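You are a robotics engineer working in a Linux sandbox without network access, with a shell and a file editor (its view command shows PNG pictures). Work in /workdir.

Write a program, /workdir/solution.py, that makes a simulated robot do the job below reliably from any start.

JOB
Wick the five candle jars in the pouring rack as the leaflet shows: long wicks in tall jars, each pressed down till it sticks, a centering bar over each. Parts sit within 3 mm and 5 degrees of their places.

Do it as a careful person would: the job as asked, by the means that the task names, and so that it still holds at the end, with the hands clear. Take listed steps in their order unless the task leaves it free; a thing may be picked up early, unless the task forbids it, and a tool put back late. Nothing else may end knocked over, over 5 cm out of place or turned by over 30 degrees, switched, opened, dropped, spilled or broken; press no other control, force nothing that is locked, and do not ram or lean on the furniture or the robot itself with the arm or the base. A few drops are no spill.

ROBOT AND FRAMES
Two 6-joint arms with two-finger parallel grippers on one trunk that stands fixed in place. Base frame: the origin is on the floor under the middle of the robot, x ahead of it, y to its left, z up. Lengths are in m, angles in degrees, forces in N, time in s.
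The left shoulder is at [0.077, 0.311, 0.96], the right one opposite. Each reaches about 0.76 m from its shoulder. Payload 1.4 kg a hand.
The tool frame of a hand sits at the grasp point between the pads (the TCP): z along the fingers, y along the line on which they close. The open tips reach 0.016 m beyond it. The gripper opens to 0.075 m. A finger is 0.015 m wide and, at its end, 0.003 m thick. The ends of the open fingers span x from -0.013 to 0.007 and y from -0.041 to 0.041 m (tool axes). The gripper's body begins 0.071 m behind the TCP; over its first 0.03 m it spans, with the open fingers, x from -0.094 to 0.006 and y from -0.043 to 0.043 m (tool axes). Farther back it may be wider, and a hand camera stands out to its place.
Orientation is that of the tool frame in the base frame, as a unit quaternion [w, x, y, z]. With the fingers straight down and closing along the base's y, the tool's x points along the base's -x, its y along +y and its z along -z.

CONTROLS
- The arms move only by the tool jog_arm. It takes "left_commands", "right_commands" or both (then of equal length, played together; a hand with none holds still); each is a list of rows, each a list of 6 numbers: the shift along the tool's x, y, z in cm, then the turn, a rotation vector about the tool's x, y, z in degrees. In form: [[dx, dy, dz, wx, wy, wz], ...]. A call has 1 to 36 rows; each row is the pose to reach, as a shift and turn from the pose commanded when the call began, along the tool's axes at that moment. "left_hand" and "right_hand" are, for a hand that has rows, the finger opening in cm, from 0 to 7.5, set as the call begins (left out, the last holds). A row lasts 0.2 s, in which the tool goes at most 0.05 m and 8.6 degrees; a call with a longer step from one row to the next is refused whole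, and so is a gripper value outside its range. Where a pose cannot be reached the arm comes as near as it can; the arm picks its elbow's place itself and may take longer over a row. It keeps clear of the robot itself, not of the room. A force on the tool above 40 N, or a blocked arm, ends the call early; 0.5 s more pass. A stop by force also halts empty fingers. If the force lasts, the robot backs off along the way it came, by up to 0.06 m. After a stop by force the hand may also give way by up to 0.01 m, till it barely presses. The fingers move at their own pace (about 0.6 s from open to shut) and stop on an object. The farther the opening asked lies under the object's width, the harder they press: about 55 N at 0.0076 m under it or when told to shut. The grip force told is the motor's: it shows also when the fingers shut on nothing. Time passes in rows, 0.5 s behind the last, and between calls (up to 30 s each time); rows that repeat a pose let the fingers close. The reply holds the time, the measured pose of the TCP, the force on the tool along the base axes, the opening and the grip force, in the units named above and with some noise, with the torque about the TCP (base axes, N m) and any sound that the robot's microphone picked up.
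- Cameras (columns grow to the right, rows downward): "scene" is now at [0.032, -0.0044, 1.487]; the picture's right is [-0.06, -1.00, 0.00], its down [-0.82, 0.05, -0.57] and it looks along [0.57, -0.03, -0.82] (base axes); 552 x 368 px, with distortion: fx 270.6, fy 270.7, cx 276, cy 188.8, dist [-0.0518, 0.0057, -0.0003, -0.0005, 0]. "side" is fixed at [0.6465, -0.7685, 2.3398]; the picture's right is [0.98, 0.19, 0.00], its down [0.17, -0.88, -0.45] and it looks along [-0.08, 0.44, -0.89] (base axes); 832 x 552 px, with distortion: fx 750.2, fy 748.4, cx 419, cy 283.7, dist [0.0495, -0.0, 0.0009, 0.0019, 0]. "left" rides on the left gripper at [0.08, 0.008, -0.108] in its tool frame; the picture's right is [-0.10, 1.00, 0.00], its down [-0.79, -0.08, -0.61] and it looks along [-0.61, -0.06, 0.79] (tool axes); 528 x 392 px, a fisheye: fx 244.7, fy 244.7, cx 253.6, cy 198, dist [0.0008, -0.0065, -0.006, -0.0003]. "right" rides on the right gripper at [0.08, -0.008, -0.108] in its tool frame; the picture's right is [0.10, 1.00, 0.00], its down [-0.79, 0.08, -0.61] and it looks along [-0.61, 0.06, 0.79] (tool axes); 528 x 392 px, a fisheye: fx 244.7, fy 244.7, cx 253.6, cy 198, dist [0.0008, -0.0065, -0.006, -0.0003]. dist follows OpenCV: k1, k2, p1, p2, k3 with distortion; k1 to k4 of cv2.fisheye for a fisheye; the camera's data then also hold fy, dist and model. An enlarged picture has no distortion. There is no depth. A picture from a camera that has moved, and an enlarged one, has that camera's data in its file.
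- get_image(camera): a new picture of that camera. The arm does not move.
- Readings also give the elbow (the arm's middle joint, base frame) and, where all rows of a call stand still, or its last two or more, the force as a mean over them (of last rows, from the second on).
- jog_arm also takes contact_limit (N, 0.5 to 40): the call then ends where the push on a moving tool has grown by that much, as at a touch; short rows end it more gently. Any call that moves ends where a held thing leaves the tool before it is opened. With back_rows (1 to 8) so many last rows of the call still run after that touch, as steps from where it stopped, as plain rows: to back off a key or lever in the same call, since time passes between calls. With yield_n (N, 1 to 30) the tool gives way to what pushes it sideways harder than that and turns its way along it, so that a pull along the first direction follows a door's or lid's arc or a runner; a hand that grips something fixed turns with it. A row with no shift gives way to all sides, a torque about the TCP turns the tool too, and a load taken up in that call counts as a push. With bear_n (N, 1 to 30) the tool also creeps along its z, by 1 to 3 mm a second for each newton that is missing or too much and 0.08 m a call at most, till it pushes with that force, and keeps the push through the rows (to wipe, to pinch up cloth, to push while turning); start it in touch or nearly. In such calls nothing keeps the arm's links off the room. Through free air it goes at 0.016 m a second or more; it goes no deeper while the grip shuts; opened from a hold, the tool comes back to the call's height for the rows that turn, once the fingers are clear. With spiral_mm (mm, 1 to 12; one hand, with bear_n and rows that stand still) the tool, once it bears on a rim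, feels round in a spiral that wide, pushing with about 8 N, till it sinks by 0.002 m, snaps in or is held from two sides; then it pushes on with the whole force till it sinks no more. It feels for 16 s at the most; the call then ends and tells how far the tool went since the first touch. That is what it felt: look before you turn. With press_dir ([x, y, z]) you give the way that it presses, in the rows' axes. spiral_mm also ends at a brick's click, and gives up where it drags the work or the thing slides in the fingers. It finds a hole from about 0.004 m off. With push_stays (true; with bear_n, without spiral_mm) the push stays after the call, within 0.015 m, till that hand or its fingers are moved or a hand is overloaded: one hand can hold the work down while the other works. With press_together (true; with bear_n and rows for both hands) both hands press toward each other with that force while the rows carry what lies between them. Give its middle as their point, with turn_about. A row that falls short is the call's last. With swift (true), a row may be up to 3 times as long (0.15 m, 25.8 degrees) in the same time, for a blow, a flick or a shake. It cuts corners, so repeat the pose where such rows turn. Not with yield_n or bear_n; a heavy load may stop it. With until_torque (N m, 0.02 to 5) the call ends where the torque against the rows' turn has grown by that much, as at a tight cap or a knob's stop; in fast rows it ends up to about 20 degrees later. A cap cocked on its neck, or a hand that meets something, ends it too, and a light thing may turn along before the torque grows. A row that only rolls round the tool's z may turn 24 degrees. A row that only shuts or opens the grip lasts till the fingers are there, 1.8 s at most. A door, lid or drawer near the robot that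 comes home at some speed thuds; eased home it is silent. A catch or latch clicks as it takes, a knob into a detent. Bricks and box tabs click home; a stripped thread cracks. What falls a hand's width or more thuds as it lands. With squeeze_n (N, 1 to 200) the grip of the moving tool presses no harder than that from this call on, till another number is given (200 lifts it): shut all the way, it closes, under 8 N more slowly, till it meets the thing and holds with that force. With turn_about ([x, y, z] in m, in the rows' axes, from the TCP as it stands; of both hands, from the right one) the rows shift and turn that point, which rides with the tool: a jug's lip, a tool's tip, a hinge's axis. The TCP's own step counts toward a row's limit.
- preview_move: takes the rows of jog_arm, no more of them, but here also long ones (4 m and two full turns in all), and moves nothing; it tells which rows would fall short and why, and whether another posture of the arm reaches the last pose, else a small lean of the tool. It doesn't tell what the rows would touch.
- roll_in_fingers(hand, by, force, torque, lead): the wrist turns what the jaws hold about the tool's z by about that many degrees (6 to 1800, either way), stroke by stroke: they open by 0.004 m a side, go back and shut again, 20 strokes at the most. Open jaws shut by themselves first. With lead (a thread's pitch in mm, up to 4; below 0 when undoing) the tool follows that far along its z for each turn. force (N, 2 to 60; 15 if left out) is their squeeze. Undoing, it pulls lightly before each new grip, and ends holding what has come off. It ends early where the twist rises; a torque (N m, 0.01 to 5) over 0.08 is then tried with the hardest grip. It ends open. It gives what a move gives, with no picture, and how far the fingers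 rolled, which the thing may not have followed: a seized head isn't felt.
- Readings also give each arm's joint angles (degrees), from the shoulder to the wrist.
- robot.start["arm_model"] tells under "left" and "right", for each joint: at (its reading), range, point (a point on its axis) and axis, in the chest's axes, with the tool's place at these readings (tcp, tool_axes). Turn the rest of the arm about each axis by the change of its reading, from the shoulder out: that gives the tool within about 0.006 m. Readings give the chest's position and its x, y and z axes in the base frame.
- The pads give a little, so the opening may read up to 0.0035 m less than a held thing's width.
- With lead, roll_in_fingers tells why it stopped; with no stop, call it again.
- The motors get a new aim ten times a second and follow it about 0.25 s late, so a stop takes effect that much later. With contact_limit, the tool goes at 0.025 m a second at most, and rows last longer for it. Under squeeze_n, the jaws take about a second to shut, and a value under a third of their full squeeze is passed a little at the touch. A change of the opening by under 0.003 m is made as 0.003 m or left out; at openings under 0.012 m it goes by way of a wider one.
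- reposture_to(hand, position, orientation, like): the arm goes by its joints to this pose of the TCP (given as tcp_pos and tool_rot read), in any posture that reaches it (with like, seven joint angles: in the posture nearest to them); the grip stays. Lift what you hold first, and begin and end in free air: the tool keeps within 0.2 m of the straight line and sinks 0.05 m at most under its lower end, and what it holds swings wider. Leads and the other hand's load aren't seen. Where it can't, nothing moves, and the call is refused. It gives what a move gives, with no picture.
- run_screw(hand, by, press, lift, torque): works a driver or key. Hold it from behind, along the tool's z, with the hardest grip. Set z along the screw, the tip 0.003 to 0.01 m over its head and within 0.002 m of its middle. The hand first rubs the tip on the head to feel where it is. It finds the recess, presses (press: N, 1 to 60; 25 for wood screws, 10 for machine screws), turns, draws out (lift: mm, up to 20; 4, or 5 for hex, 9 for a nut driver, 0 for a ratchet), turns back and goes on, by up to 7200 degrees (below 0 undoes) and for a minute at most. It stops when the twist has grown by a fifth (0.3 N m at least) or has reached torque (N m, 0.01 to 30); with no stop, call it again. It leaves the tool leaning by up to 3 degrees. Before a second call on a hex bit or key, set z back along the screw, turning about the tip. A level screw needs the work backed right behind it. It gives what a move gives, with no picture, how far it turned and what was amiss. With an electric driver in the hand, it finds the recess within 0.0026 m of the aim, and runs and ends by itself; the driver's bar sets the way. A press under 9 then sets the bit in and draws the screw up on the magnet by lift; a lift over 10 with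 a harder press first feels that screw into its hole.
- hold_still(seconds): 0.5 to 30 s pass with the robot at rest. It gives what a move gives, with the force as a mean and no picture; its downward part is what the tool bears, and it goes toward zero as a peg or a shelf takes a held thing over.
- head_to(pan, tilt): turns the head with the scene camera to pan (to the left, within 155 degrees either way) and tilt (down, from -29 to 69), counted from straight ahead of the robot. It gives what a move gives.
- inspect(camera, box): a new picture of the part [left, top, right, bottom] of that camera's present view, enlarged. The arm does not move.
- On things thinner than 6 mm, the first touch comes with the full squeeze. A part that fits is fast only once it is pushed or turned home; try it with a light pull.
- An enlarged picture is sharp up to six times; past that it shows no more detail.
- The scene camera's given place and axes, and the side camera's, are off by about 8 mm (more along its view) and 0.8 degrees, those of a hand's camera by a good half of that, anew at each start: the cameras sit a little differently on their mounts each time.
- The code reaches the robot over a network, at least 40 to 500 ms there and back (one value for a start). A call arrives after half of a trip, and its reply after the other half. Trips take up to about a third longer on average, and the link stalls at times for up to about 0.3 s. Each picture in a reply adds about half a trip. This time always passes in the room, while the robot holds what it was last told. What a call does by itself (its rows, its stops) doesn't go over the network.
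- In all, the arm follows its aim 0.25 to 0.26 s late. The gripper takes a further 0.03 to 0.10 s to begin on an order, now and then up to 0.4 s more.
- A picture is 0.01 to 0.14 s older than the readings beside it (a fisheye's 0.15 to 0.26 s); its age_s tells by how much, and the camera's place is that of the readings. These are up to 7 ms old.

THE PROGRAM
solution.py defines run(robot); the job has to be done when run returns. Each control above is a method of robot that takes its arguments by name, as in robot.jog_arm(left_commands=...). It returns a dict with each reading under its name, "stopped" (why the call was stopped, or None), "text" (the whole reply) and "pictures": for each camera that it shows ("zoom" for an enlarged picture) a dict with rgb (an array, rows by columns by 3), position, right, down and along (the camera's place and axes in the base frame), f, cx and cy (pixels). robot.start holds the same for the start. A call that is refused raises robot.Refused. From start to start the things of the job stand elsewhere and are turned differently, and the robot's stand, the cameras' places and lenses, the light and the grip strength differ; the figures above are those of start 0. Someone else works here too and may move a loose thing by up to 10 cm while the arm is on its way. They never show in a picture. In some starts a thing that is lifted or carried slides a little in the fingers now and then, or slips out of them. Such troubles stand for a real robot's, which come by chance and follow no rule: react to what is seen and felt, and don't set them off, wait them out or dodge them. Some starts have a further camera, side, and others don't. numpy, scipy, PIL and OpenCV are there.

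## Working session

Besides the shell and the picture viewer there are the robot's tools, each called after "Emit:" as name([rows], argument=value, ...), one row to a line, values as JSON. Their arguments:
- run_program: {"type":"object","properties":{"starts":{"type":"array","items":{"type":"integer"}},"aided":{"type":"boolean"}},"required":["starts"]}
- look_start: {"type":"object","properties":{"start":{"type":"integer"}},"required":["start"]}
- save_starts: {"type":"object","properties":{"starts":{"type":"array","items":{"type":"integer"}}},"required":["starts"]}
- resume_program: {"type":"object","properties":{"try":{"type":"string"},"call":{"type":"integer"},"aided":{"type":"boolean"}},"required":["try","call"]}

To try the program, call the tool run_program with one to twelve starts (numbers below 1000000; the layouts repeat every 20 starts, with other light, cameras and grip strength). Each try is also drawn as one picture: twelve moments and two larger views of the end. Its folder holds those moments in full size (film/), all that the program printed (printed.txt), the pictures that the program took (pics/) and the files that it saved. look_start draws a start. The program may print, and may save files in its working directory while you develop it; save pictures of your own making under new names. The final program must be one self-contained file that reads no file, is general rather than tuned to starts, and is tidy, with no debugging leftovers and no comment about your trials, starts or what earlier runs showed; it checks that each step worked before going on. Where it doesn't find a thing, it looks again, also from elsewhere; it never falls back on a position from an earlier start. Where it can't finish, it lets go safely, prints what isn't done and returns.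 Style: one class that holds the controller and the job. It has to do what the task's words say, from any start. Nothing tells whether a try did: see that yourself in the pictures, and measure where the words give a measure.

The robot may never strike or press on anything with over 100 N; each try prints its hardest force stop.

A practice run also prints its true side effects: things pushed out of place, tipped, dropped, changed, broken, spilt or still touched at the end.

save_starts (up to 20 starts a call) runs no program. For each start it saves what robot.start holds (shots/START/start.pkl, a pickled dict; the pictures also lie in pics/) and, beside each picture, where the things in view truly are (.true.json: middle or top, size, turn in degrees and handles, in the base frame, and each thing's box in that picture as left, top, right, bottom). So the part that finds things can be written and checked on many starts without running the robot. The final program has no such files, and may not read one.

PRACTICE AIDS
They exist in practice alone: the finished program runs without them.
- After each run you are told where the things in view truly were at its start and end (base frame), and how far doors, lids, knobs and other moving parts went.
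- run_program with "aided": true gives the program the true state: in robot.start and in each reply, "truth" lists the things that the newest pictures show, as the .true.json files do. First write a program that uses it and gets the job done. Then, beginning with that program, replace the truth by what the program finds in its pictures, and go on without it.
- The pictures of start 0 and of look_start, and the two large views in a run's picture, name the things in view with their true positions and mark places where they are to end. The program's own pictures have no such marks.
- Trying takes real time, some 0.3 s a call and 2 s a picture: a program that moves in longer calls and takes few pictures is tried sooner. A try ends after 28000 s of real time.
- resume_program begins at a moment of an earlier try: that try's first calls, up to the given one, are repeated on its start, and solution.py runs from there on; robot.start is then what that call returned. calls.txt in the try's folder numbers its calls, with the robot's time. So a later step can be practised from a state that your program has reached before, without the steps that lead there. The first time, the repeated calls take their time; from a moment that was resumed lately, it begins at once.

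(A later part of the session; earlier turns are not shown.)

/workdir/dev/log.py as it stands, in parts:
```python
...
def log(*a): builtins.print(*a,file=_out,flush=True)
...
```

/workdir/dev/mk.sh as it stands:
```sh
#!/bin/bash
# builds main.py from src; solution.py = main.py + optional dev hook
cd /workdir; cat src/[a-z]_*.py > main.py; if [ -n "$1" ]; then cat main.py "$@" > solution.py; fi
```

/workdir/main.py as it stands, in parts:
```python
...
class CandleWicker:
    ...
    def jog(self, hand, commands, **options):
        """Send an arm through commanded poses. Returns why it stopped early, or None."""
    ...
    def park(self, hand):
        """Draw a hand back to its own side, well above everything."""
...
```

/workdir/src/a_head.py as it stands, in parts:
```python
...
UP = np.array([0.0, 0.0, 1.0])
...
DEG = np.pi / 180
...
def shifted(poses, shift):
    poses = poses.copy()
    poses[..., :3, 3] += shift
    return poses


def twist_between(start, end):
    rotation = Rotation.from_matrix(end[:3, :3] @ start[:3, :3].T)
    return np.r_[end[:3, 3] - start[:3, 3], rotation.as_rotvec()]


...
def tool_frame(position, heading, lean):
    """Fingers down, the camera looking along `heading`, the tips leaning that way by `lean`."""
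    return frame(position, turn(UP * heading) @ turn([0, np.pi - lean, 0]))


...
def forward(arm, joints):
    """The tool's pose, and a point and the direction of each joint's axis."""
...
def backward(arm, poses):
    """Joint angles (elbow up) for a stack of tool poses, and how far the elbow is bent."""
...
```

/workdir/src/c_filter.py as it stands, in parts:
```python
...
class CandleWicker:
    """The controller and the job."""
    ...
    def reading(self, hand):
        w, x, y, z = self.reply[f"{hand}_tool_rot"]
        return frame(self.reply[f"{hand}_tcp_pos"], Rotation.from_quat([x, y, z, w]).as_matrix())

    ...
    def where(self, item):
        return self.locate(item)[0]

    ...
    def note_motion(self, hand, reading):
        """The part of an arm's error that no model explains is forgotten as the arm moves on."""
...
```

View /workdir/runs/006_start11/film.png

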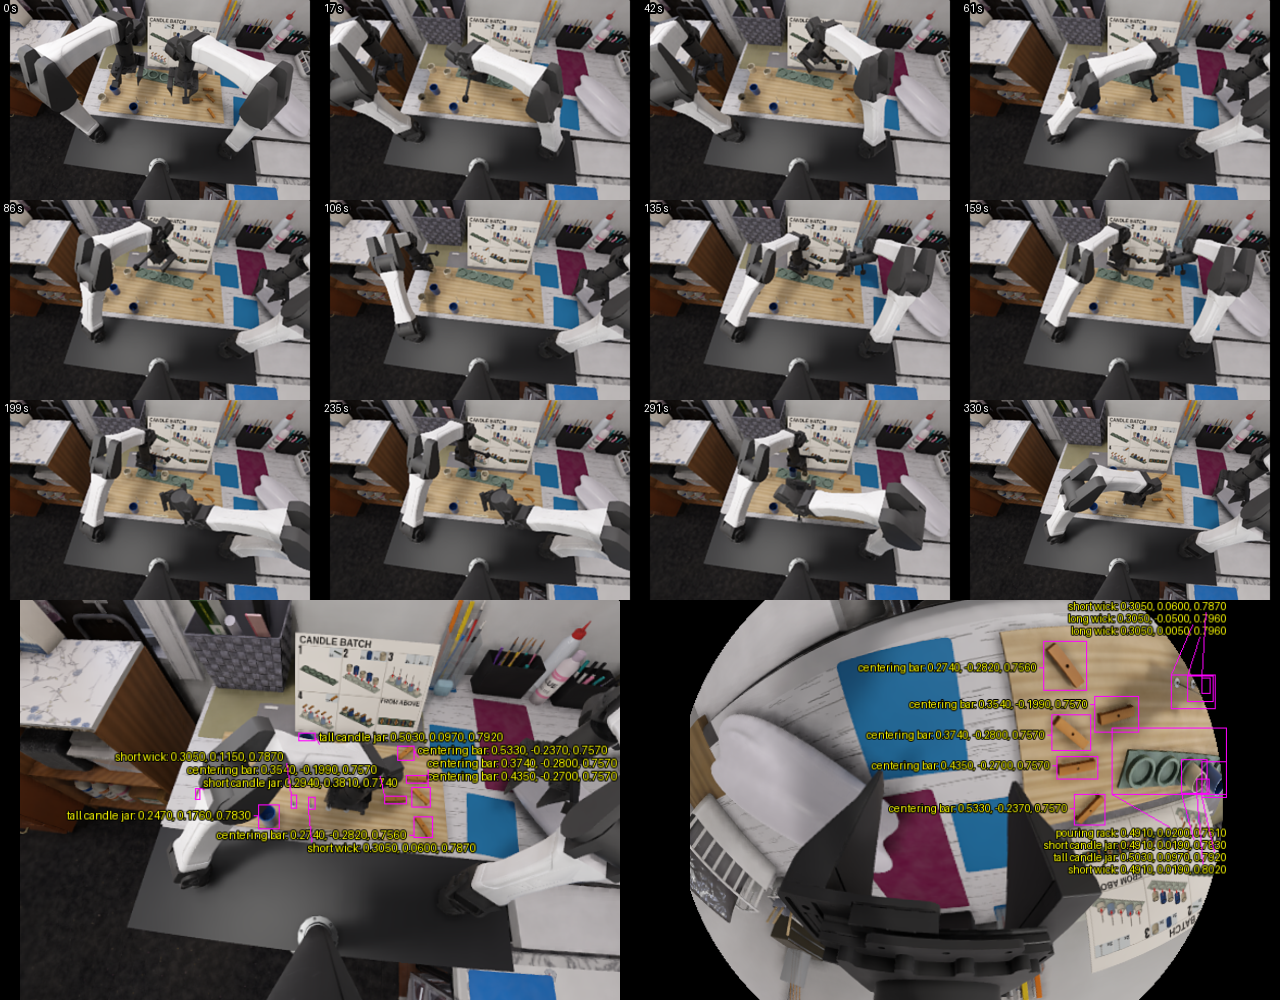

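```bash
cd /workdir && sed -n '230,745p' runs/006_start11/out.txt | grep -v "view \|joints allow.*\]$\|rack: True" | sed 's/  */ /g' | cut -c1-170 | awk 'NR<30 || NR>120'
```

```text
 short jar: True q0.85/s4/v0.61 d [-0.07 -0. -0.22] [-0.07 -0.07 0.28] now [491.67 18.48 765.24] t0.1 y35.5
 jog left n2 t150 at [490.78 16.06 803.72] lag [ 1.37 -0.92 7.26] [-0.3 -0.82 -0.24] F [-2.3, 1.2, -0.9] w 0.049 32.8 
 err [ 0.87 -0.42 4.35] [-0.05 -0.02 0.06]
 short jar: True q0.74/s1/v0.74 q0.76/s0/v0.72 d [0.01 0.02 0. ] [-0.01 0.04 -0.04] now [492.2 19.37 765.88] t0.3 y35.6
 short jar: True q0.86/s3/v0.63 d [-0.01 -0.05 0.08] [-0.03 -0.08 0.02] now [492.02 19.21 765.89] t0.2 y35.4
 jog left n3 t153 at [491.36 15.7 802.81] lag [ 1.79 -1.51 11.62] [-0.43 -0.71 -0.39] F [-1.0, 0.2, 0.0] w 0.049 32.9 
 err [ 1.2 -1.57 8.68] [-0.12 0.14 -0.12]
 short jar: True q0.73/s1/v0.74 q0.77/s1/v0.71 d [ 0.03 -0. 0.02] [ 0.01 0.04 -0.18] now [492.07 19.24 764.93] t0.4 y35.1
 short jar: True q0.85/s2/v0.62 d [-0.08 -0.06 0.25] [-0.03 -0.04 0.06] now [491.98 19.15 765.18] t0.3 y35.2
 jog left n2 t155 at [491.3 15.7 803.06] lag [ 1.43 -1.55 12.99] [-0.43 -0.63 -0.78] F [1.3, -0.8, 2.3] w 0.049 32.9 
 err [ 1.21 -1.43 9.99] [-0.12 0.08 -0.31]
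 release left [181s]
 jog left n1 {'left_hand': 6.4} t156 at [493.7 14.77 803.06] lag [ 3.83 -2.45 13.19] [-0.76 -1.38 -0.72] F [1.3, -1.2, 0.3] w 0.0638 0.1 
 jog left n6 t158 at [491.11 15.22 850.74] lag [ 0.24 -0.76 4.69] [-0.47 -0.91 0.11] F [-2.0, 1.0, -0.5] w 0.0638 0.1 
 err [-0.25 -0.45 2.68] [-0.01 -0.11 0.56]
 short jar: True q0.81/s56/v0.86 q0.81/s9/v0.88 d [-0.92 0.67 -7.18] [ 0.29 -0.61 0.11] now [491.5 18.81 758.2 ] t0.4 y35.3
 short jar: True q0.73/s22/v0.81 q0.76/s1/v0.80 d [ 0.15 0.35 -1.17] [-0. 0.35 1.74] now [491.65 19.16 757.04] t0.3 y37.1
===== jar 1
move left 3.0004385476609152e-05 0.05 False [356. 321. 806.] t180.0 y90.0 lean 7.016709298534876e-15
 pick tall jar [188s]
 travel left [188s]
 jog left n2 t161 at [491.77 15.49 855.43] lag [ 0.4 -0.93 5.76] [-0.31 -0.56 -0. ] F [-1.9, 1.2, -0.6] w 0.0638 0.1 
 jog left n32 t168 at [358.94 317.78 852.77] lag [ 2.81 -2.74 1.48] [-0.75 -1.05 0.2 ] F [1.2, -0.3, -0.7] w 0.0638 0.1 
 tall jar: True q0.78/s2/v1.00 d [ 0.36 0.22 -0.06] [0.09 0.15 0.01] now [356.36 317.22 749.94] t0.2 y-90.0
 jog left n3 t170 at [358.61 320.41 839.79] lag [ 1.13 -0.53 2.42] [-0.16 -0.26 -0.32] F [-0.3, -0.3, 1.1] w 0.0638 0.0 
 err [ 2.1 -0.73 2.34] [ 0.06 -0.42 -0.22]
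 jog left n2 t171 at [355.9 320.92 837.26] lag [ 0.52 -0.78 2.26] [-0.09 -0.36 -0.54] F [0.2, -0.1, 0.7] w 0.0638 0.0 
 err [-0.61 -0.21 -0.19] [ 0.06 -0.1 -0.22]
 tall jar: True q0.79/s1/v1.00 d [-0.02 -0.07 0. ] [-0.03 0.01 0.02] now [356.34 317.15 749.95] t0.2 y-90.0
 tall jar: True q0.71/s4/v0.82 q0.73/s0/v0.82 d [-0.08 0.14 -0.03] [ 0.15 0.21 -0.17] now [502.65 96.54 756.56] t0.9 y80.5
===== wick 2
move left 0.28048292056897245 0.003 False [302.62 171.37 818.56] t170.0 y150.0 lean -9.99999999999998
 pick short wick [307s]
 jog left n1 {'left_hand': 1.7000000000000002} t234 at [500.34 92.37 854.91] lag [-1.21 0.88 -0.91] [-0.26 0.28 0.2 ] F [-0.9, 0.3, 0.3] w 0.0172 0.0 
 travel left [309s]
 jog left n2 t235 at [497.98 93.9 865.2 ] lag [-2.34 1.43 -4.9 ] [-0.03 0.42 0.08] F [1.0, 0.4, -1.1] w 0.0172 0.1 
 jog left n18 t239 at [302.83 169.95 870.29] lag [ 0.2 -2.19 -0.42] [-0.24 0.2 0.66] F [1.6, -0.4, -0.6] w 0.0172 0.0 
 jog left n2 t240 at [303.22 168.47 866.09] lag [ 0.63 -2.93 2.7 ] [-0.44 -0.34 0.42] F [0.2, 0.0, 0.4] w 0.0172 0.0 
 short wick: True q0.93/s2/v1.00 d [-0.27 -0.46 -0.09] [-0.09 0.09 0.01] now [304.73 169.54 749.91] t0.1 y-90.0
 jog left n3 t242 at [301.98 170.77 849.38] lag [-0.86 -0.44 -0.45] [-0.19 -0.01 0.03] F [-0.3, 0.2, 0.8] w 0.0172 0.1 
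 err [-0.48 -0.24 -0.6 ] [-0.04 0.02 0.04]
 short wick: True q0.93/s4/v1.00 d [ 0.16 0.27 -0.01] [ 0.03 -0.02 -0.03] now [304.89 169.81 749.9 ] t0.1 y-90.0
 jog left n4 t243 at [303.58 170.39 817.64] lag [-0.63 -1.52 -0.95] [-0.35 0.08 -0.07] F [-1.1, -0.1, 1.5] w 0.0172 0.1 
 err [ 0.97 -0.87 -0.82] [-0.1 0.07 -0.08]
 jog left n2 t244 at [302.11 172.28 817.22] lag [-1.15 -0.49 -2.25] [-0.17 0.3 -0.16] F [1.3, -0.6, 0.2] w 0.0172 0.0 
 err [-0.49 1.03 -1.24] [ 0.18 0.23 -0.1 ]
 jog left n2 t245 at [301.63 172.58 817.54] lag [-2.17 0.84 -3.27] [ 0.04 0.64 -0.37] F [-0.6, 0.1, -0.4] w 0.0172 0.1 
 err [-0.97 1.33 -0.92] [ 0.2 0.35 -0.2 ]
 jog left n2 t246 at [303.01 171.3 818.07] lag [-1.78 0.89 -3.69] [ 0.2 0.75 -0.43] F [1.5, -0.7, -0.9] w 0.0172 0.0 
 err [ 0.41 0.05 -0.4 ] [ 0.15 0.11 -0.07]
 short wick: True q0.95/s3/v1.00 d [0.24 0.16 0.01] [ 0.02 -0.04 0. ] now [305.14 169.97 749.9 ] t0.1 y-90.0
 jog left n2 t247 at [302.32 171.57 817.76] lag [-2.7 0.88 -4.03] [ 0.25 0.94 -0.17] F [0.2, -0.3, -0.2] w 0.0172 0.0 
 err [-0.48 0.17 -0.71] [0.17 0.18 0.15]
 jog left n1 {'left_hand': 0, 'squeeze_n': 40} t248 at [304.08 171.86 818.1 ] lag [-0.9 1.18 -3.63] [ 0.16 0.61 -0.17] F [-2.6, 0.8, 0.1] w 0.0018 33.8 
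 jog left n4 t250 at [303.41 172.39 840.63] lag [-1.67 1.64 -6.16] [ 0.35 0.9 -0.29] F [-2.5, 1.0, -1.9] w 0.0019 33.5 
 err [-0.67 0.53 -2.47] [ 0.19 0.3 -0.12]
 short wick: True q0.94/s5/v0.43 d [ 2.23 0.07 -0.08] [0.7 0.59 0. ] now [305.61 170.28 772.51] t1.2 y-90.1
 insert left short wick 2 [324s]
 travel left [324s]
 jog left n4 t252 at [300.88 173.19 894.84] lag [-1.92 0.99 -6.15] [0.39 0.5 0.04] F [-0.1, 0.6, -1.2] w 0.0019 34.2 
 jog left n20 t256 at [487.18 16.06 897.98] lag [-3.42 1.22 -2.97] [ 0.4 0.19 -0.68] F [-1.7, 1.1, -0.3] w 0.0019 33.4 
 jog left n2 t257 at [489.03 15.41 886.99] lag [-1.23 0.84 -1.04] [ 0.36 -0.14 -0.64] F [1.7, -0.6, -0.3] w 0.0019 33.8 
 short jar: True q0.78/s1/v0.80 d [-0.03 -0. 0.01] [ 0.01 -0.02 -0.2 ] now [491.15 19.32 757.18] t0.3 y36.7
 short wick: True q0.82/s2/v0.43 d [-0.06 -0.22 0.42] [ 0.07 0.02 -0.03] now [489.76 20.81 818.89] t0.4 y20.0
 post_watch right [334s]
 travel right [334s]
 jog right n8 t260 at [306.43 27.38 919.57] lag [-0.66 0.28 0.96] [ 0.44 0.11 -0.15] F [0.5, -1.1, -0.7] w 0.075 0.1 
 jog left n2 t261 at [488.38 14.62 875.09] lag [-1.88 -0.32 -3.61] [0.2 0.41 0.06] F [1.8, -0.6, 0.6] w 0.0019 34.4 
 err [-1.88 -0.22 -3.41] [0.21 0.38 0.08]
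 jog left n2 t262 at [489.47 15.28 875.91] lag [-2.62 0.08 -6.24] [0.41 0.8 0.06] F [-6.0, 2.4, -0.7] w 0.0019 33.6 
 err [-0.79 0.44 -2.59] [0.21 0.39 0. ]
 jog left n2 t263 at [490.19 14.88 876.65] lag [-1.62 0.04 -5.49] [0.38 0.6 0.36] F [6.0, -3.4, 0.3] w 0.0019 33.3 
 err [-0.08 0.03 -1.84] [-0.02 -0.23 0.3 ]
 jog left n2 t264 at [489.99 14.46 876.31] lag [-1.4 -0.38 -5.93] [0.03 0.42 0.66] F [0.7, 0.1, -1.0] w 0.0019 34.0 
 err [-0.27 -0.38 -2.19] [-0.34 -0.19 0.31]
 jog left n2 t265 at [489.91 14.5 879.36] lag [-1.29 -0.55 -2.97] [-0.3 0.37 0.62] F [-7.0, 2.8, -0.9] w 0.0019 34.1 
 err [-0.36 -0.34 0.86] [-0.33 -0.05 -0.02]
 short jar: True q0.78/s1/v0.79 d [-0.01 0.06 0.02] [0.01 0.01 0.06] now [491.14 19.39 757.2 ] t0.3 y36.8
 short wick: True q0.85/s1/v0.43 d [-0.04 -0.07 0.24] [-0.13 0.11 -0.07] now [490.59 19.2 811.25] t0.4 y20.7
 short jar: True q0.67/s11/v0.79 q0.75/s0/v0.79 d [-0.63 -0.03 -0.32] [-0.27 1.02 0.01] now [490.48 19.36 756.84] t1.0 y36.8
 short wick: True q0.59/s21/v0.74 q0.65/s2/v0.75 d [-1.63 -0.49 1.71] [ 1. -2.95 0. ] now [488.92 18.71 812.91] t2.9 y20.7
 jog left n2 t268 at [495.54 14.19 874.05] lag [-0.24 -1.94 -1.68] [0.18 0.07 0.32] F [-4.0, 1.5, -1.1] w 0.0019 33.9 
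 err [ 1. -2.3 1.1] [ 0.44 -0.24 -0.37]
 jog left n2 t269 at [493.3 17.61 866.99] lag [-1.47 -0.9 -7.85] [0.3 0.8 0.36] F [2.9, -1.5, 0.7] w 0.0019 33.4 
 err [-1.24 1.13 -5.96] [0.12 0.72 0.06]
 jog left n2 t270 at [493.05 15.75 868.79] lag [-2.23 -1.27 -8.13] [0.31 1.12 0.29] F [1.2, 0.0, 0.2] w 0.0019 33.9 
 err [-1.49 -0.73 -4.15] [ 0.01 0.31 -0.06]
 jog left n2 t271 at [493.75 16.32 869.39] lag [-1.83 -0.81 -7.41] [0.17 1.19 0.25] F [0.0, 1.4, -0.9] w 0.0019 33.6 
 err [-0.79 -0.16 -3.55] [-0.09 0.25 0.03]
 jog left n2 t272 at [493.75 16.32 869.39] lag [-1.73 -0.63 -7.44] [0.04 1.22 0.22] F [-0.8, -0.2, -1.6] w 0.0019 33.6 
 err [-0.79 -0.16 -3.55] [-0.09 0.25 0.03]
 short jar: True q0.80/s13/v0.78 d [0.25 0. 0.09] [ 0.24 -0.53 2.49] now [490.76 19.29 756.92] t0.6 y39.2
 short wick: True q0.78/s2/v0.42 d [ 1.64 0.26 -0.53] [-0. -0.18 -0.28] now [490.97 20.94 802.78] t0.1 y20.5
 short jar: True q0.73/s1/v0.80 q0.76/s1/v0.79 d [-0.02 -0.03 0.02] [-0.06 0.05 -0.52] now [490.72 19.32 756.94] t0.6 y40.1
 short wick: True q0.67/s14/v0.75 q0.69/s2/v0.75 d [-0.02 0.16 -1.14] [ 0.01 0.37 -0.09] now [490.96 21.11 801.62] t0.5 y20.4
 jog left n2 t274 at [492.72 16.7 871.64] lag [-1.29 0.42 -6.26] [-0.19 0.75 0.25] F [2.6, -2.0, 0.3] w 0.0019 34.1 
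 err [-0.48 0.34 -2.33] [-0.26 -0.24 0.09]
 jog left n2 t275 at [494.35 15.68 876.32] lag [ 0.33 -0.31 -1.48] [-0.62 0.35 0.28] F [-2.6, 1.5, -0.2] w 0.0019 33.8 
 err [ 1.15 -0.68 2.34] [-0.43 -0.4 0.04]
 jog left n2 t276 at [494.05 15.54 874.93] lag [ 1.16 -1.12 -0.5 ] [-0.55 0.06 0.29] F [3.5, -1.4, 0.1] w 0.0019 34.3 
 err [ 0.85 -0.82 0.96] [ 0.07 -0.3 -0. ]
 jog left n2 t277 at [493.24 16.62 874.28] lag [ 1.2 -0.84 -0.28] [-0.36 0.18 0.41] F [-1.5, 0.8, 0.2] w 0.0019 34.1 
 err [0.04 0.26 0.3 ] [0.19 0.1 0.11]
 jog left n2 t278 at [491.72 16.61 867.18] lag [-0.27 -0.64 -3.72] [-0.17 0.43 0.35] F [7.5, -2.7, -0.2] w 0.0019 33.9 
 err [-1.48 0.25 -3.29] [ 0.2 0.24 -0.06]
 short jar: True q0.56/s19/v0.81 q0.77/s6/v0.79 d [-2.82 1.57 -5.01] [ 0.37 0.11 -0. ] now [487.89 20.87 751.82] t0.9 y41.2
 short wick: True q0.75/s1/v0.43 d [-0. 0.09 0.03] [0.02 0.16 0.18] now [488.92 22.52 798.93] t0.6 y21.0
 short jar: True q0.32/s6/v0.77 q0.75/s5/v0.79 d [ 2.5 -1.45 5. ] [-0.54 -0.03 0.01] now [490.45 19.41 756.89] t0.7 y41.8
 short wick: True q0.75/s3/v0.51 q0.75/s1/v0.51 d [-0.26 -0.01 -0.58] [-0.03 0.05 0.04] now [488.75 22.47 798.5 ] t0.7 y21.1
 jog left n2 t281 at [492.35 16.27 865.47] lag [-0.39 0.95 -5.3 ] [-0.02 0.79 0.64] F [1.2, -0.2, 0.7] w 0.0019 33.9 
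 err [-0.34 -0.08 -2.41] [0.06 0.11 0.08]
 short jar: True q0.79/s7/v0.76 d [-0.3 -0. 0.11] [ 0.33 -0.18 5.15] now [490.16 19.23 757.2 ] t0.5 y47.3
 short wick: True q0.78/s6/v0.43 d [0.06 0.02 0.02] [ 0.01 0.53 -0.03] now [490.36 21.25 798.92] t0.7 y20.6
 short jar: True q0.74/s2/v0.79 q0.76/s0/v0.79 d [-0.03 -0.02 -0.04] [-0.07 0.06 0.88] now [490.16 19.21 757.14] t0.6 y48.1
 short wick: True q0.72/s2/v0.54 q0.72/s1/v0.53 d [-0.04 -0.03 -0.24] [-0.04 0.08 0.79] now [490.36 21.22 798.67] t0.8 y21.3
 jog left n6 t284 at [492.19 15.19 851.57] lag [ 0.64 -0.09 -1.78] [-0.25 0.68 0.76] F [1.3, -0.2, 0.1] w 0.0019 34.1 
 err [ 0.79 -1.13 1.09] [-0.21 -0.17 0.2 ]
 short jar: True q0.83/s3/v0.75 d [0.07 0.03 0.01] [ 0.1 -0.06 0.18] now [490.12 19.28 757.15] t0.5 y50.5
 short wick: True q0.79/s7/v0.43 d [0.02 0. 0.05] [ 0.03 0.56 -0.44] now [491.56 18.8 784.86] t0.4 y20.1
 short jar: True q0.71/s2/v0.79 q0.75/s0/v0.79 d [-0.02 -0. -0.01] [-0.03 0.05 1.49] now [490.16 19.27 757.14] t0.6 y51.4
 short wick: True q0.73/s0/v0.25 q0.76/s0/v0.25 d [-0.01 0.01 -0.02] [-0.02 -0. 0.43] now [491.6 18.81 784.85] t0.5 y20.4
 jog left n6 t287 at [491.22 14.23 836.25] lag [ 1.14 -0.93 0.71] [-0.58 0.72 0.48] F [0.1, 0.2, 0.1] w 0.0019 33.5 
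 err [ 0.39 -2.22 2.28] [-0.34 0.09 -0.24]
 short jar: True q0.84/s2/v0.71 d [0.03 0. 0. ] [ 0.04 -0.05 0.05] now [490.25 19.23 757.05] t0.5 y50.8
 short wick: True q0.85/s4/v0.43 d [ 0.02 -0.07 -0.01] [-0. 0.28 0.13] now [490.42 17.8 769.73] t0.6 y20.2
 short jar: True q0.71/s1/v0.80 q0.75/s0/v0.80 d [ 0. 0.01 -0. ] [-0.03 0.03 -0.22] now [490.27 19.23 757.04] t0.6 y49.7
 short wick: None q0.85/s0/v0.15 d [0. 0. 0.] [0. 0. 0.] now [490.45 17.8 769.73] t0.6 y20.1
 jog left n2 t289 at [490. 15.76 830.63] lag [ 0.45 -0.7 -2.57] [-0.47 0.4 0.51] F [-2.3, 1.1, 0.5] w 0.0019 33.6 
 err [-0.63 -0.77 -3.23] [ 0.1 -0.32 0.05]
 jog left n2 t290 at [490.37 16.95 831.76] lag [ 0.22 -0.27 -4.65] [-0.47 0.19 0.64] F [1.0, -0.5, -1.6] w 0.0019 34.2 
 err [-0.27 0.42 -2.11] [ 0.01 -0.22 0.12]
 jog left n2 t291 at [490.47 15.83 836.35] lag [ 0.03 -0.85 -1.47] [-0.53 0.02 0.43] F [-1.3, 0.4, -0.4] w 0.0019 33.6 
 err [-0.16 -0.7 2.48] [-0.06 -0.17 -0.21]
 jog left n2 t292 at [490.65 16. 836.21] lag [ 0.04 -1.33 0.84] [-0.33 0.07 0.28] F [-1.5, 1.5, 0.1] w 0.0019 34.0 
 err [ 0.01 -0.53 2.34] [ 0.19 0.05 -0.17]
 jog left n2 t293 at [489.89 16.81 830.92] lag [-0.66 -1.05 -2.15] [-0.22 0.04 0.13] F [1.7, -0.1, 1.0] w 0.0019 34.1 
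 err [-0.74 0.28 -2.95] [ 0.1 -0.03 -0.16]
 jog left n2 t294 at [491.26 16.93 831.31] lag [-0.01 -0.56 0.26] [-0.09 0.22 0.36] F [-0.5, -0.1, 0.9] w 0.0019 34.5 
 err [0.63 0.4 2.44] [0.14 0.16 0.24]
 short jar: True q0.80/s26/v0.71 q0.84/s0/v0.72 d [-0.28 0.23 0.11] [-0.1 -0.08 -0.04] now [490.09 19.5 757.11] t0.5 y49.7
 short wick: True q0.88/s2/v0.43 d [0.02 0. 0.02] [ 0.01 0.2 -0.23] now [490.33 19.56 764.16] t0.5 y20.6
 short jar: True q0.76/s2/v0.79 d [-0.05 -0.04 -0.07] [-0.02 0.01 -0.29] now [490.02 19.46 757.05] t0.5 y49.1
 short wick: None - d [0. 0. 0.] [0. 0. 0.] now [490.28 19.57 764.14] t0.5 y20.6
 jog left n10 {'bear_n': 12, 'press_dir': [-0.1773561456854531, -0.01849713252267518, 0.9839728927546941]} t298 at [491.47 13.57 827.64] lag [ 0.29 -2.86 -3.14] [-1.45 0.
 short jar: True q0.77/s16/v0.70 q0.83/s0/v0.70 d [-0.16 -0.14 -0.07] [ 0.08 0. -3.42] now [489.92 19.23 756.84] t0.5 y45.8
 short wick: True q0.41/s17/v0.37 q0.89/s1/v0.37 d [-0.01 2.13 0.75] [ 0.26 1.52 -0.04] now [490.09 18.59 762.93] t2.6 y20.5
 short jar: True q0.74/s1/v0.78 q0.74/s0/v0.78 d [-0.02 -0.03 -0.01] [-0.01 0.04 -0.14] now [489.91 19.19 756.83] t0.5 y45.6
 short wick: None - d [0. 0. 0.] [0. 0. 0.] now [490.1 18.58 762.92] t2.6 y20.5
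 jog left n3 t300 at [488.99 13.73 829.69] lag [ 0.49 -0.16 -2.9 ] [-0.9 0.18 -0.41] F [0.6, 1.6, 8.6] w 0.0019 34.4 
 err [ 0.7 -0.94 -3.18] [-0.92 0.13 -0.27]
 short jar: True q0.82/s6/v0.69 d [ 0. -0.08 -0.02] [ 0.1 -0.02 2.19] now [489.9 19.11 756.8 ] t0.5 y47.8
 short wick: True q0.88/s10/v0.35 d [-0.11 0.19 0.48] [-0.06 0.29 1.82] now [490.25 18.16 763.7 ] t1.3 y22.0
 short jar: True q0.74/s1/v0.77 q0.77/s0/v0.77 d [-0.01 0. 0.01] [-0.02 0.03 0.21] now [489.87 19.1 756.81] t0.6 y48.1
 short wick: None - d [0. 0. 0.] [0. 0. 0.] now [490.24 18.15 763.71] t1.3 y21.9
 jog left n2 t302 at [488.65 12.16 829.5 ] lag [ 0.93 -1.25 -0.85] [-1.26 0.34 0.1 ] F [1.3, 2.4, 7.9] w 0.0019 33.9 
 err [ 0.74 -2.18 2.14] [-0.34 0.03 0.52]
 jog left n3 t304 at [488.42 12.16 828.95] lag [ 1.44 -3.4 0.93] [-1.12 -0.18 -0.01] F [1.9, 1.6, 10.1] w 0.0019 34.0 
 err [ 0.51 -2.17 1.58] [-0.15 -0.45 -0.09]
 release left [440s]
 jog left n1 {'left_hand': 1.6800000000000002} t304 at [489.84 15.8 807.82] lag [ 3.14 0. -20.27] [ 0.5 -0.36 0.05] F [0.3, -0.1, 0.6] w 0.0169 0.0 
 jog left n6 t306 at [487.6 13.91 840.9 ] lag [ 1.2 1.06 -35.03] [ 1.85 -0.03 0.22] F [0.5, -0.7, -0.9] w 0.0169 0.1 
 err [ 0.58 1.47 -33.03] [1.37 0.26 0.13]
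 short jar: True q0.77/s15/v0.70 q0.81/s0/v0.71 d [0.03 0.07 0.11] [-0.07 -0.01 -1.15] now [489.87 19.1 756.98] t0.5 y46.5
 short wick: True q0.91/s6/v1.00 d [-0.88 2.2 0.92] [ 0.46 0.77 -0.01] now [489.99 19.05 763.88] t0.3 y20.3
 short jar: True q0.75/s1/v0.79 d [-0.01 0.01 0. ] [-0.02 0.03 0.29] now [489.85 19.1 756.99] t0.5 y46.8
 short wick: None q0.77/s1/v0.13 d [0. 0. 0.] [0. 0. 0.] now [489.98 19.04 763.9 ] t0.3 y20.3
===== wick 1
move left 0.19809358574525088 0.003 False [305. 7.74 836.56] t170.0 y90.0 lean -9.99999999999998
 pick tall wick [448s]
 travel left [448s]
 park right [448s]
 jog right n22 t313 at [ 288.11 -439.8 969.14] lag [-1.95 0.32 -0.69] [-0.25 0.14 0.04] F [1.2, -0.2, -0.4] w 0.075 0.1 
 jog left n3 t314 at [485.89 14.62 849.86] lag [ -1.07 -0.79 -35.08] [ 1.2 0.26 -0.05] F [0.4, 1.1, 0.0] w 0.0169 0.0 
 jog left n25 t321 at [305.54 6.17 853.35] lag [ 0.75 -1.15 -31.66] [1.31 0.06 0.24] F [1.3, -2.1, -1.0] w 0.0169 0.0 
 tall wick: True q0.61/s3/v1.00 q0.94/s7/v0.78 d [-1.1 -1.34 -0.35] [-0.93 -7.53 -0.01] now [303.9 3.66 749.65] t7.6 y-90.1
 jog left n3 t322 at [292.15 8.47 865.93] lag [-1.56 0.83 -0.83] [-0.02 0.31 -0.23] F [0.7, -1.5, -0.1] w 0.0169 0.0 
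 err [-0.4 0.67 -0.97] [ 0.09 0.24 -0.3 ]
 tall wick: True q0.61/s5/v1.00 q0.61/s5/v0.90 d [0.21 0.18 0.8 ] [-0.57 0.62 -2.62] now [304.11 3.84 750.44] t7.1 y-92.7
 jog left n4 t324 at [295.86 8.99 841. ] lag [-0.84 0.81 3.71] [ 0.1 -0.51 -0.04] F [0.4, 0.3, 0.3] w 0.0169 0.1 
 err [ 1.95 -0.34 4.73] [ 0.22 -0.98 0.15]
 jog left n2 t325 at [294.69 8.06 835.52] lag [-0.06 -0.49 3.02] [-0.02 -0.54 -0.38] F [-0.7, -0.5, 0.2] w 0.0169 0.0 
 err [ 0.78 -1.27 -0.74] [-0.11 -0.01 -0.33]
 jog left n2 t326 at [293.8 7.98 835.22] lag [-0.17 -1.89 2.04] [-0.23 -0.35 -0.39] F [-0.1, -0.2, 0.8] w 0.0169 0.0 
 err [-0.11 -1.35 -1.05] [-0.21 0.2 0.01]
 jog left n2 t327 at [293.62 8.95 835.1 ] lag [-0.48 -2.28 0.86] [-0.2 -0.08 -0.38] F [0.1, -1.2, 1.1] w 0.0169 0.0 
 err [-0.29 -0.38 -1.17] [0.03 0.27 0.02]
 tall wick: True q0.62/s9/v1.00 q0.68/s4/v0.86 d [0.57 0.46 0.17] [ 0.1 -0.08 -0.17] now [304.68 4.29 750.61] t7.1 y-92.8
 jog left n2 t329 at [294.52 10.07 835.66] lag [-1.54 -1.45 0.45] [-0.18 -0.01 -0.37] F [0.0, -0.1, 0.2] w 0.0169 0.0 
 err [ 0.15 0.41 -0.77] [ 0.23 -0. 0.07]
 jog left n1 {'left_hand': 0, 'squeeze_n': 40} t330 at [295.03 10.97 835.3 ] lag [-1.04 -0.55 0.05] [-0.1 -0.1 -0.37] F [0.1, -0.6, -1.5] w 0.0 42.2 
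Traceback (most recent call last):
 File "solution.py", line 1423, in run
 s.pick(m,p)
 ~~~~~~^^^^^
 File "solution.py", line 1367, in <lambda>
 old=getattr(CandleWicker,name);setattr(CandleWicker,name,lambda s,*a,**k:f(old,s,*a,**k))
 ~^^^^^^^^^^^^^^
 File "solution.py", line 1400, in _
 log(f" {name}",*[x if isinstance(x,(str,int)) else getattr(x,'name','') for x in a],f'[{time.time()-_t0:.0f}s]');return old(s,*a,**k)
 ~~~^^^^^^^^^^
 File "solution.py", line 1237, in pick
 raise Trouble(f"the fingers missed the {part.name}")
<run_path>.Trouble: the fingers missed the tall wick

left [ 0.51 0.37 0.28 2.85 1.77 1.8 1.46 -0.3 5.16 4.16] [14.4 -1.09 -2.8 ] [ 0.25 -0.84 -0. ] [ 0.6 0.99 -0.54] [ 0.31 -1.76 -3.18 -0.18 -0.18 -0.14]
right [-0.38 -0.76 0.82 3.29 -0.68 1.96 2.25 -2.38 3.67 5.14] [12.81 0.76 -6.02] [ 0.11 -0.41 -0.09] [ 0.5 -0.94 0.24] [-0.3 1.86 1.56 0.1 0.01 0.15]
rack [490.36 19.71 750.01] t0.1 y-99.5
short jar [489.97 19.22 756.99] t0.5 y46.8
bar [ 533. -237. 750.] t0.0 y-43.0
tall jar [502.42 96.49 756.45] t0.9 y80.3
bar [ 435. -270. 750.] t0.0 y-90.0
short jar [490. 265. 750.] t0.0 y-90.0
bar [ 374. -280. 750.] t0.0 y-135.0
tall jar [247. 176. 750.] t0.0 y-141.0
bar [ 274. -282. 750.] t0.0 y-147.0
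short jar [294. 381. 750.] t0.0 y-90.0
bar [ 354. -199. 750.] t0.0 y-81.0
short wick [490.09 19.16 763.9 ] t0.3 y20.3
tall wick [304.68 4.29 750.61] t7.1 y-92.8
short wick [305. 115. 750.] t0.0 y-90.0
tall wick [305. -50. 750.] t0.0 y-90.0
short wick [305. 60. 750.] t0.0 y-90.0
board [388. 20. 750.] t0.0 y0.0
```

```bash
cd /workdir && cat > dev/h2.py <<'E'
def run(robot):
    s=CandleWicker(robot);pickle.dump(robot.start,open('start.pkl','wb'));R=[];rng=np.random.default_rng(1)
    h='left';a=s.arms[h]
    def absolute(T):
        q=Rotation.from_matrix(T[:3,:3]).as_quat()
        s.reply=robot.reposture_to(hand=h,position=T[:3,3].tolist(),orientation=[q[3],*q[:3]],like=s.reply[h+'_joint angles']);a.command=T;s.note_motion(h,s.reading(h))
        d=twist_between(T,a.reading);log('reposture',s.reply['clock'],d[:3]*1000,d[3:]/DEG,s.reply['text'][:1500] if not R else '')
    try:
        s.park('right')
        for k,T in enumerate([tool_frame([.32,.2,.92],-.3,0),tool_frame([.49,.03,.92],-.5,0),tool_frame([.59,.03,.92],-.3,35*DEG)]):
            absolute(T);q0=backward(a,T[None])[0][0];q=q0.copy()
            if k==0:log(robot.preview_move(left_commands=[[0,0,1,0,0,0]]))
            for i in range(70):
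                step=rng.choice([0,.05,.1,.2,.4,.8,1.5],6)*DEG*np.where(rng.random(6)<.5+(q0-q)/(5*DEG),1,-1)
                if i%4 and i>35:step=np.sign(last)*rng.choice([0,.05,.1,.2,.3],6)*DEG
                else:last=step
                n=[1,1,3][i%3];hold=[0,2][i%2]
                rows=[forward(a,q+step*(j+1)/n)[0] for j in range(n)];q=q+step
                CandleWicker.jog(s,h,rows+rows[-1:]*hold)
                R.append((k,n,hold,q.copy(),a.reading.copy(),s.reply[h+'_joint angles'],s.reply[h+'_contact_force']))
        log({k:v for k,v in s.reply.items() if k!='text'});p=robot.get_image(camera=h);log({k:v for k,v in p['pictures'][h].items() if k!='rgb'},p.keys())
        T=tool_frame([.42,.16,.90],-.3,0);absolute(T)
        for i in range(4):absolute(shifted(T,UP*.003*(i+1)))
    except Exception: log(traceback.format_exc())
    pickle.dump(R,open('follow.pkl','wb'))
E
dev/mk.sh dev/log.py dev/h2.py
```

```text
(no output)
```

Emit:
run_program(starts=[11,13])

```text
start 11: the program ran to its end; ended at 82 s after 75 calls; force stops 0; side effects: none; picture: runs/007_start11/film.png
truly, at the start (base frame, m): pouring rack middle [0.491, 0.02, 0.761], turned -99.0 degrees; short candle jar middle [0.518, 0.383, 0.775], turned 70.0 degrees; centering bar middle [0.533, -0.237, 0.757], turned -43.0 degrees; tall candle jar middle [0.356, 0.317, 0.783], turned -90.0 degrees; centering bar middle [0.435, -0.27, 0.757], turned -90.0 degrees; short candle jar middle [0.49, 0.265, 0.775], turned -90.0 degrees; centering bar middle [0.374, -0.28, 0.757], turned -135.0 degrees; tall candle jar middle [0.247, 0.176, 0.783], turned -141.0 degrees; centering bar middle [0.274, -0.282, 0.756], turned -147.0 degrees; short candle jar middle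 [0.294, 0.381, 0.774], turned -90.0 degrees; centering bar middle [0.354, -0.199, 0.757], turned -81.0 degrees; short wick middle [0.305, 0.17, 0.787], turned -90.0 degrees; long wick middle [0.305, 0.005, 0.796], turned -90.0 degrees; short wick middle [0.305, 0.115, 0.787], turned -90.0 degrees; long wick middle [0.305, -0.05, 0.796], turned -90.0 degrees; short wick middle [0.305, 0.06, 0.787], turned -90.0 degrees
truly, at the end (base frame, m): pouring rack middle [0.491, 0.02, 0.761], turned -99.0 degrees; short candle jar middle [0.518, 0.383, 0.775], turned 70.0 degrees; centering bar middle [0.533, -0.237, 0.757], turned -43.0 degrees; tall candle jar middle [0.356, 0.317, 0.783], turned -90.0 degrees; centering bar middle [0.435, -0.27, 0.757], turned -90.0 degrees; short candle jar middle [0.49, 0.265, 0.775], turned -90.0 degrees; centering bar middle [0.374, -0.28, 0.757], turned -135.0 degrees; tall candle jar middle [0.247, 0.176, 0.783], turned -141.0 degrees; centering bar middle [0.274, -0.282, 0.756], turned -147.0 degrees; short candle jar middle [0.294, 0.381, 0.774], turned -90.0 degrees; centering bar middle [0.354, -0.199, 0.757], turned -81.0 degrees; short wick middle [0.305, 0.17, 0.787], turned -90.0 degrees; long wick middle [0.305, 0.005, 0.796], turned -90.0 degrees; short wick middle [0.305, 0.115, 0.787], turned -90.0 degrees; long wick middle [0.305, -0.05, 0.796], turned -90.0 degrees; short wick middle [0.305, 0.06, 0.787], turned -90.0 degrees

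start 13: the program ran to its end; ended at 103 s after 75 calls; force stops 0; side effects: none; picture: runs/007_start13/film.png
truly, at the start (base frame, m): pouring rack middle [0.445, 0.02, 0.76], turned -90.0 degrees; short candle jar middle [0.395, 0.391, 0.774], turned 93.0 degrees; centering bar middle [0.483, -0.255, 0.757], turned -99.0 degrees; tall candle jar middle [0.283, 0.449, 0.772], turned -90.0 degrees; centering bar middle [0.381, -0.322, 0.757], turned 20.0 degrees; short candle jar middle [0.415, 0.284, 0.774], turned -25.0 degrees; centering bar middle [0.373, -0.223, 0.757], turned 146.0 degrees; tall candle jar middle [0.239, 0.136, 0.783], turned 87.0 degrees; centering bar middle [0.292, -0.331, 0.756], turned 24.0 degrees; short candle jar middle [0.503, 0.426, 0.769], turned 88.0 degrees; centering bar middle [0.221, -0.27, 0.753], turned -66.0 degrees; short wick middle [0.305, 0.17, 0.787], turned -90.0 degrees; long wick middle [0.305, 0.005, 0.796], turned -90.0 degrees; short wick middle [0.305, 0.115, 0.787], turned -90.0 degrees; long wick middle [0.305, -0.05, 0.796], turned -90.0 degrees; short wick middle [0.305, 0.06, 0.787], turned -90.0 degrees
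truly, at the end (base frame, m): pouring rack middle [0.445, 0.02, 0.76], turned -90.0 degrees; short candle jar middle [0.395, 0.391, 0.774], turned 93.0 degrees; centering bar middle [0.483, -0.255, 0.757], turned -99.0 degrees; tall candle jar middle [0.283, 0.449, 0.772], turned -90.0 degrees; centering bar middle [0.381, -0.322, 0.757], turned 20.0 degrees; short candle jar middle [0.415, 0.284, 0.774], turned -25.0 degrees; centering bar middle [0.373, -0.223, 0.757], turned 146.0 degrees; tall candle jar middle [0.239, 0.136, 0.783], turned 87.0 degrees; centering bar middle [0.292, -0.331, 0.756], turned 24.0 degrees; short candle jar middle [0.503, 0.426, 0.769], turned 88.0 degrees; centering bar middle [0.221, -0.27, 0.753], turned -66.0 degrees; short wick middle [0.305, 0.17, 0.787], turned -90.0 degrees; long wick middle [0.305, 0.005, 0.796], turned -90.0 degrees; short wick middle [0.305, 0.115, 0.787], turned -90.0 degrees; long wick middle [0.305, -0.05, 0.796], turned -90.0 degrees; short wick middle [0.305, 0.06, 0.787], turned -90.0 degrees
```

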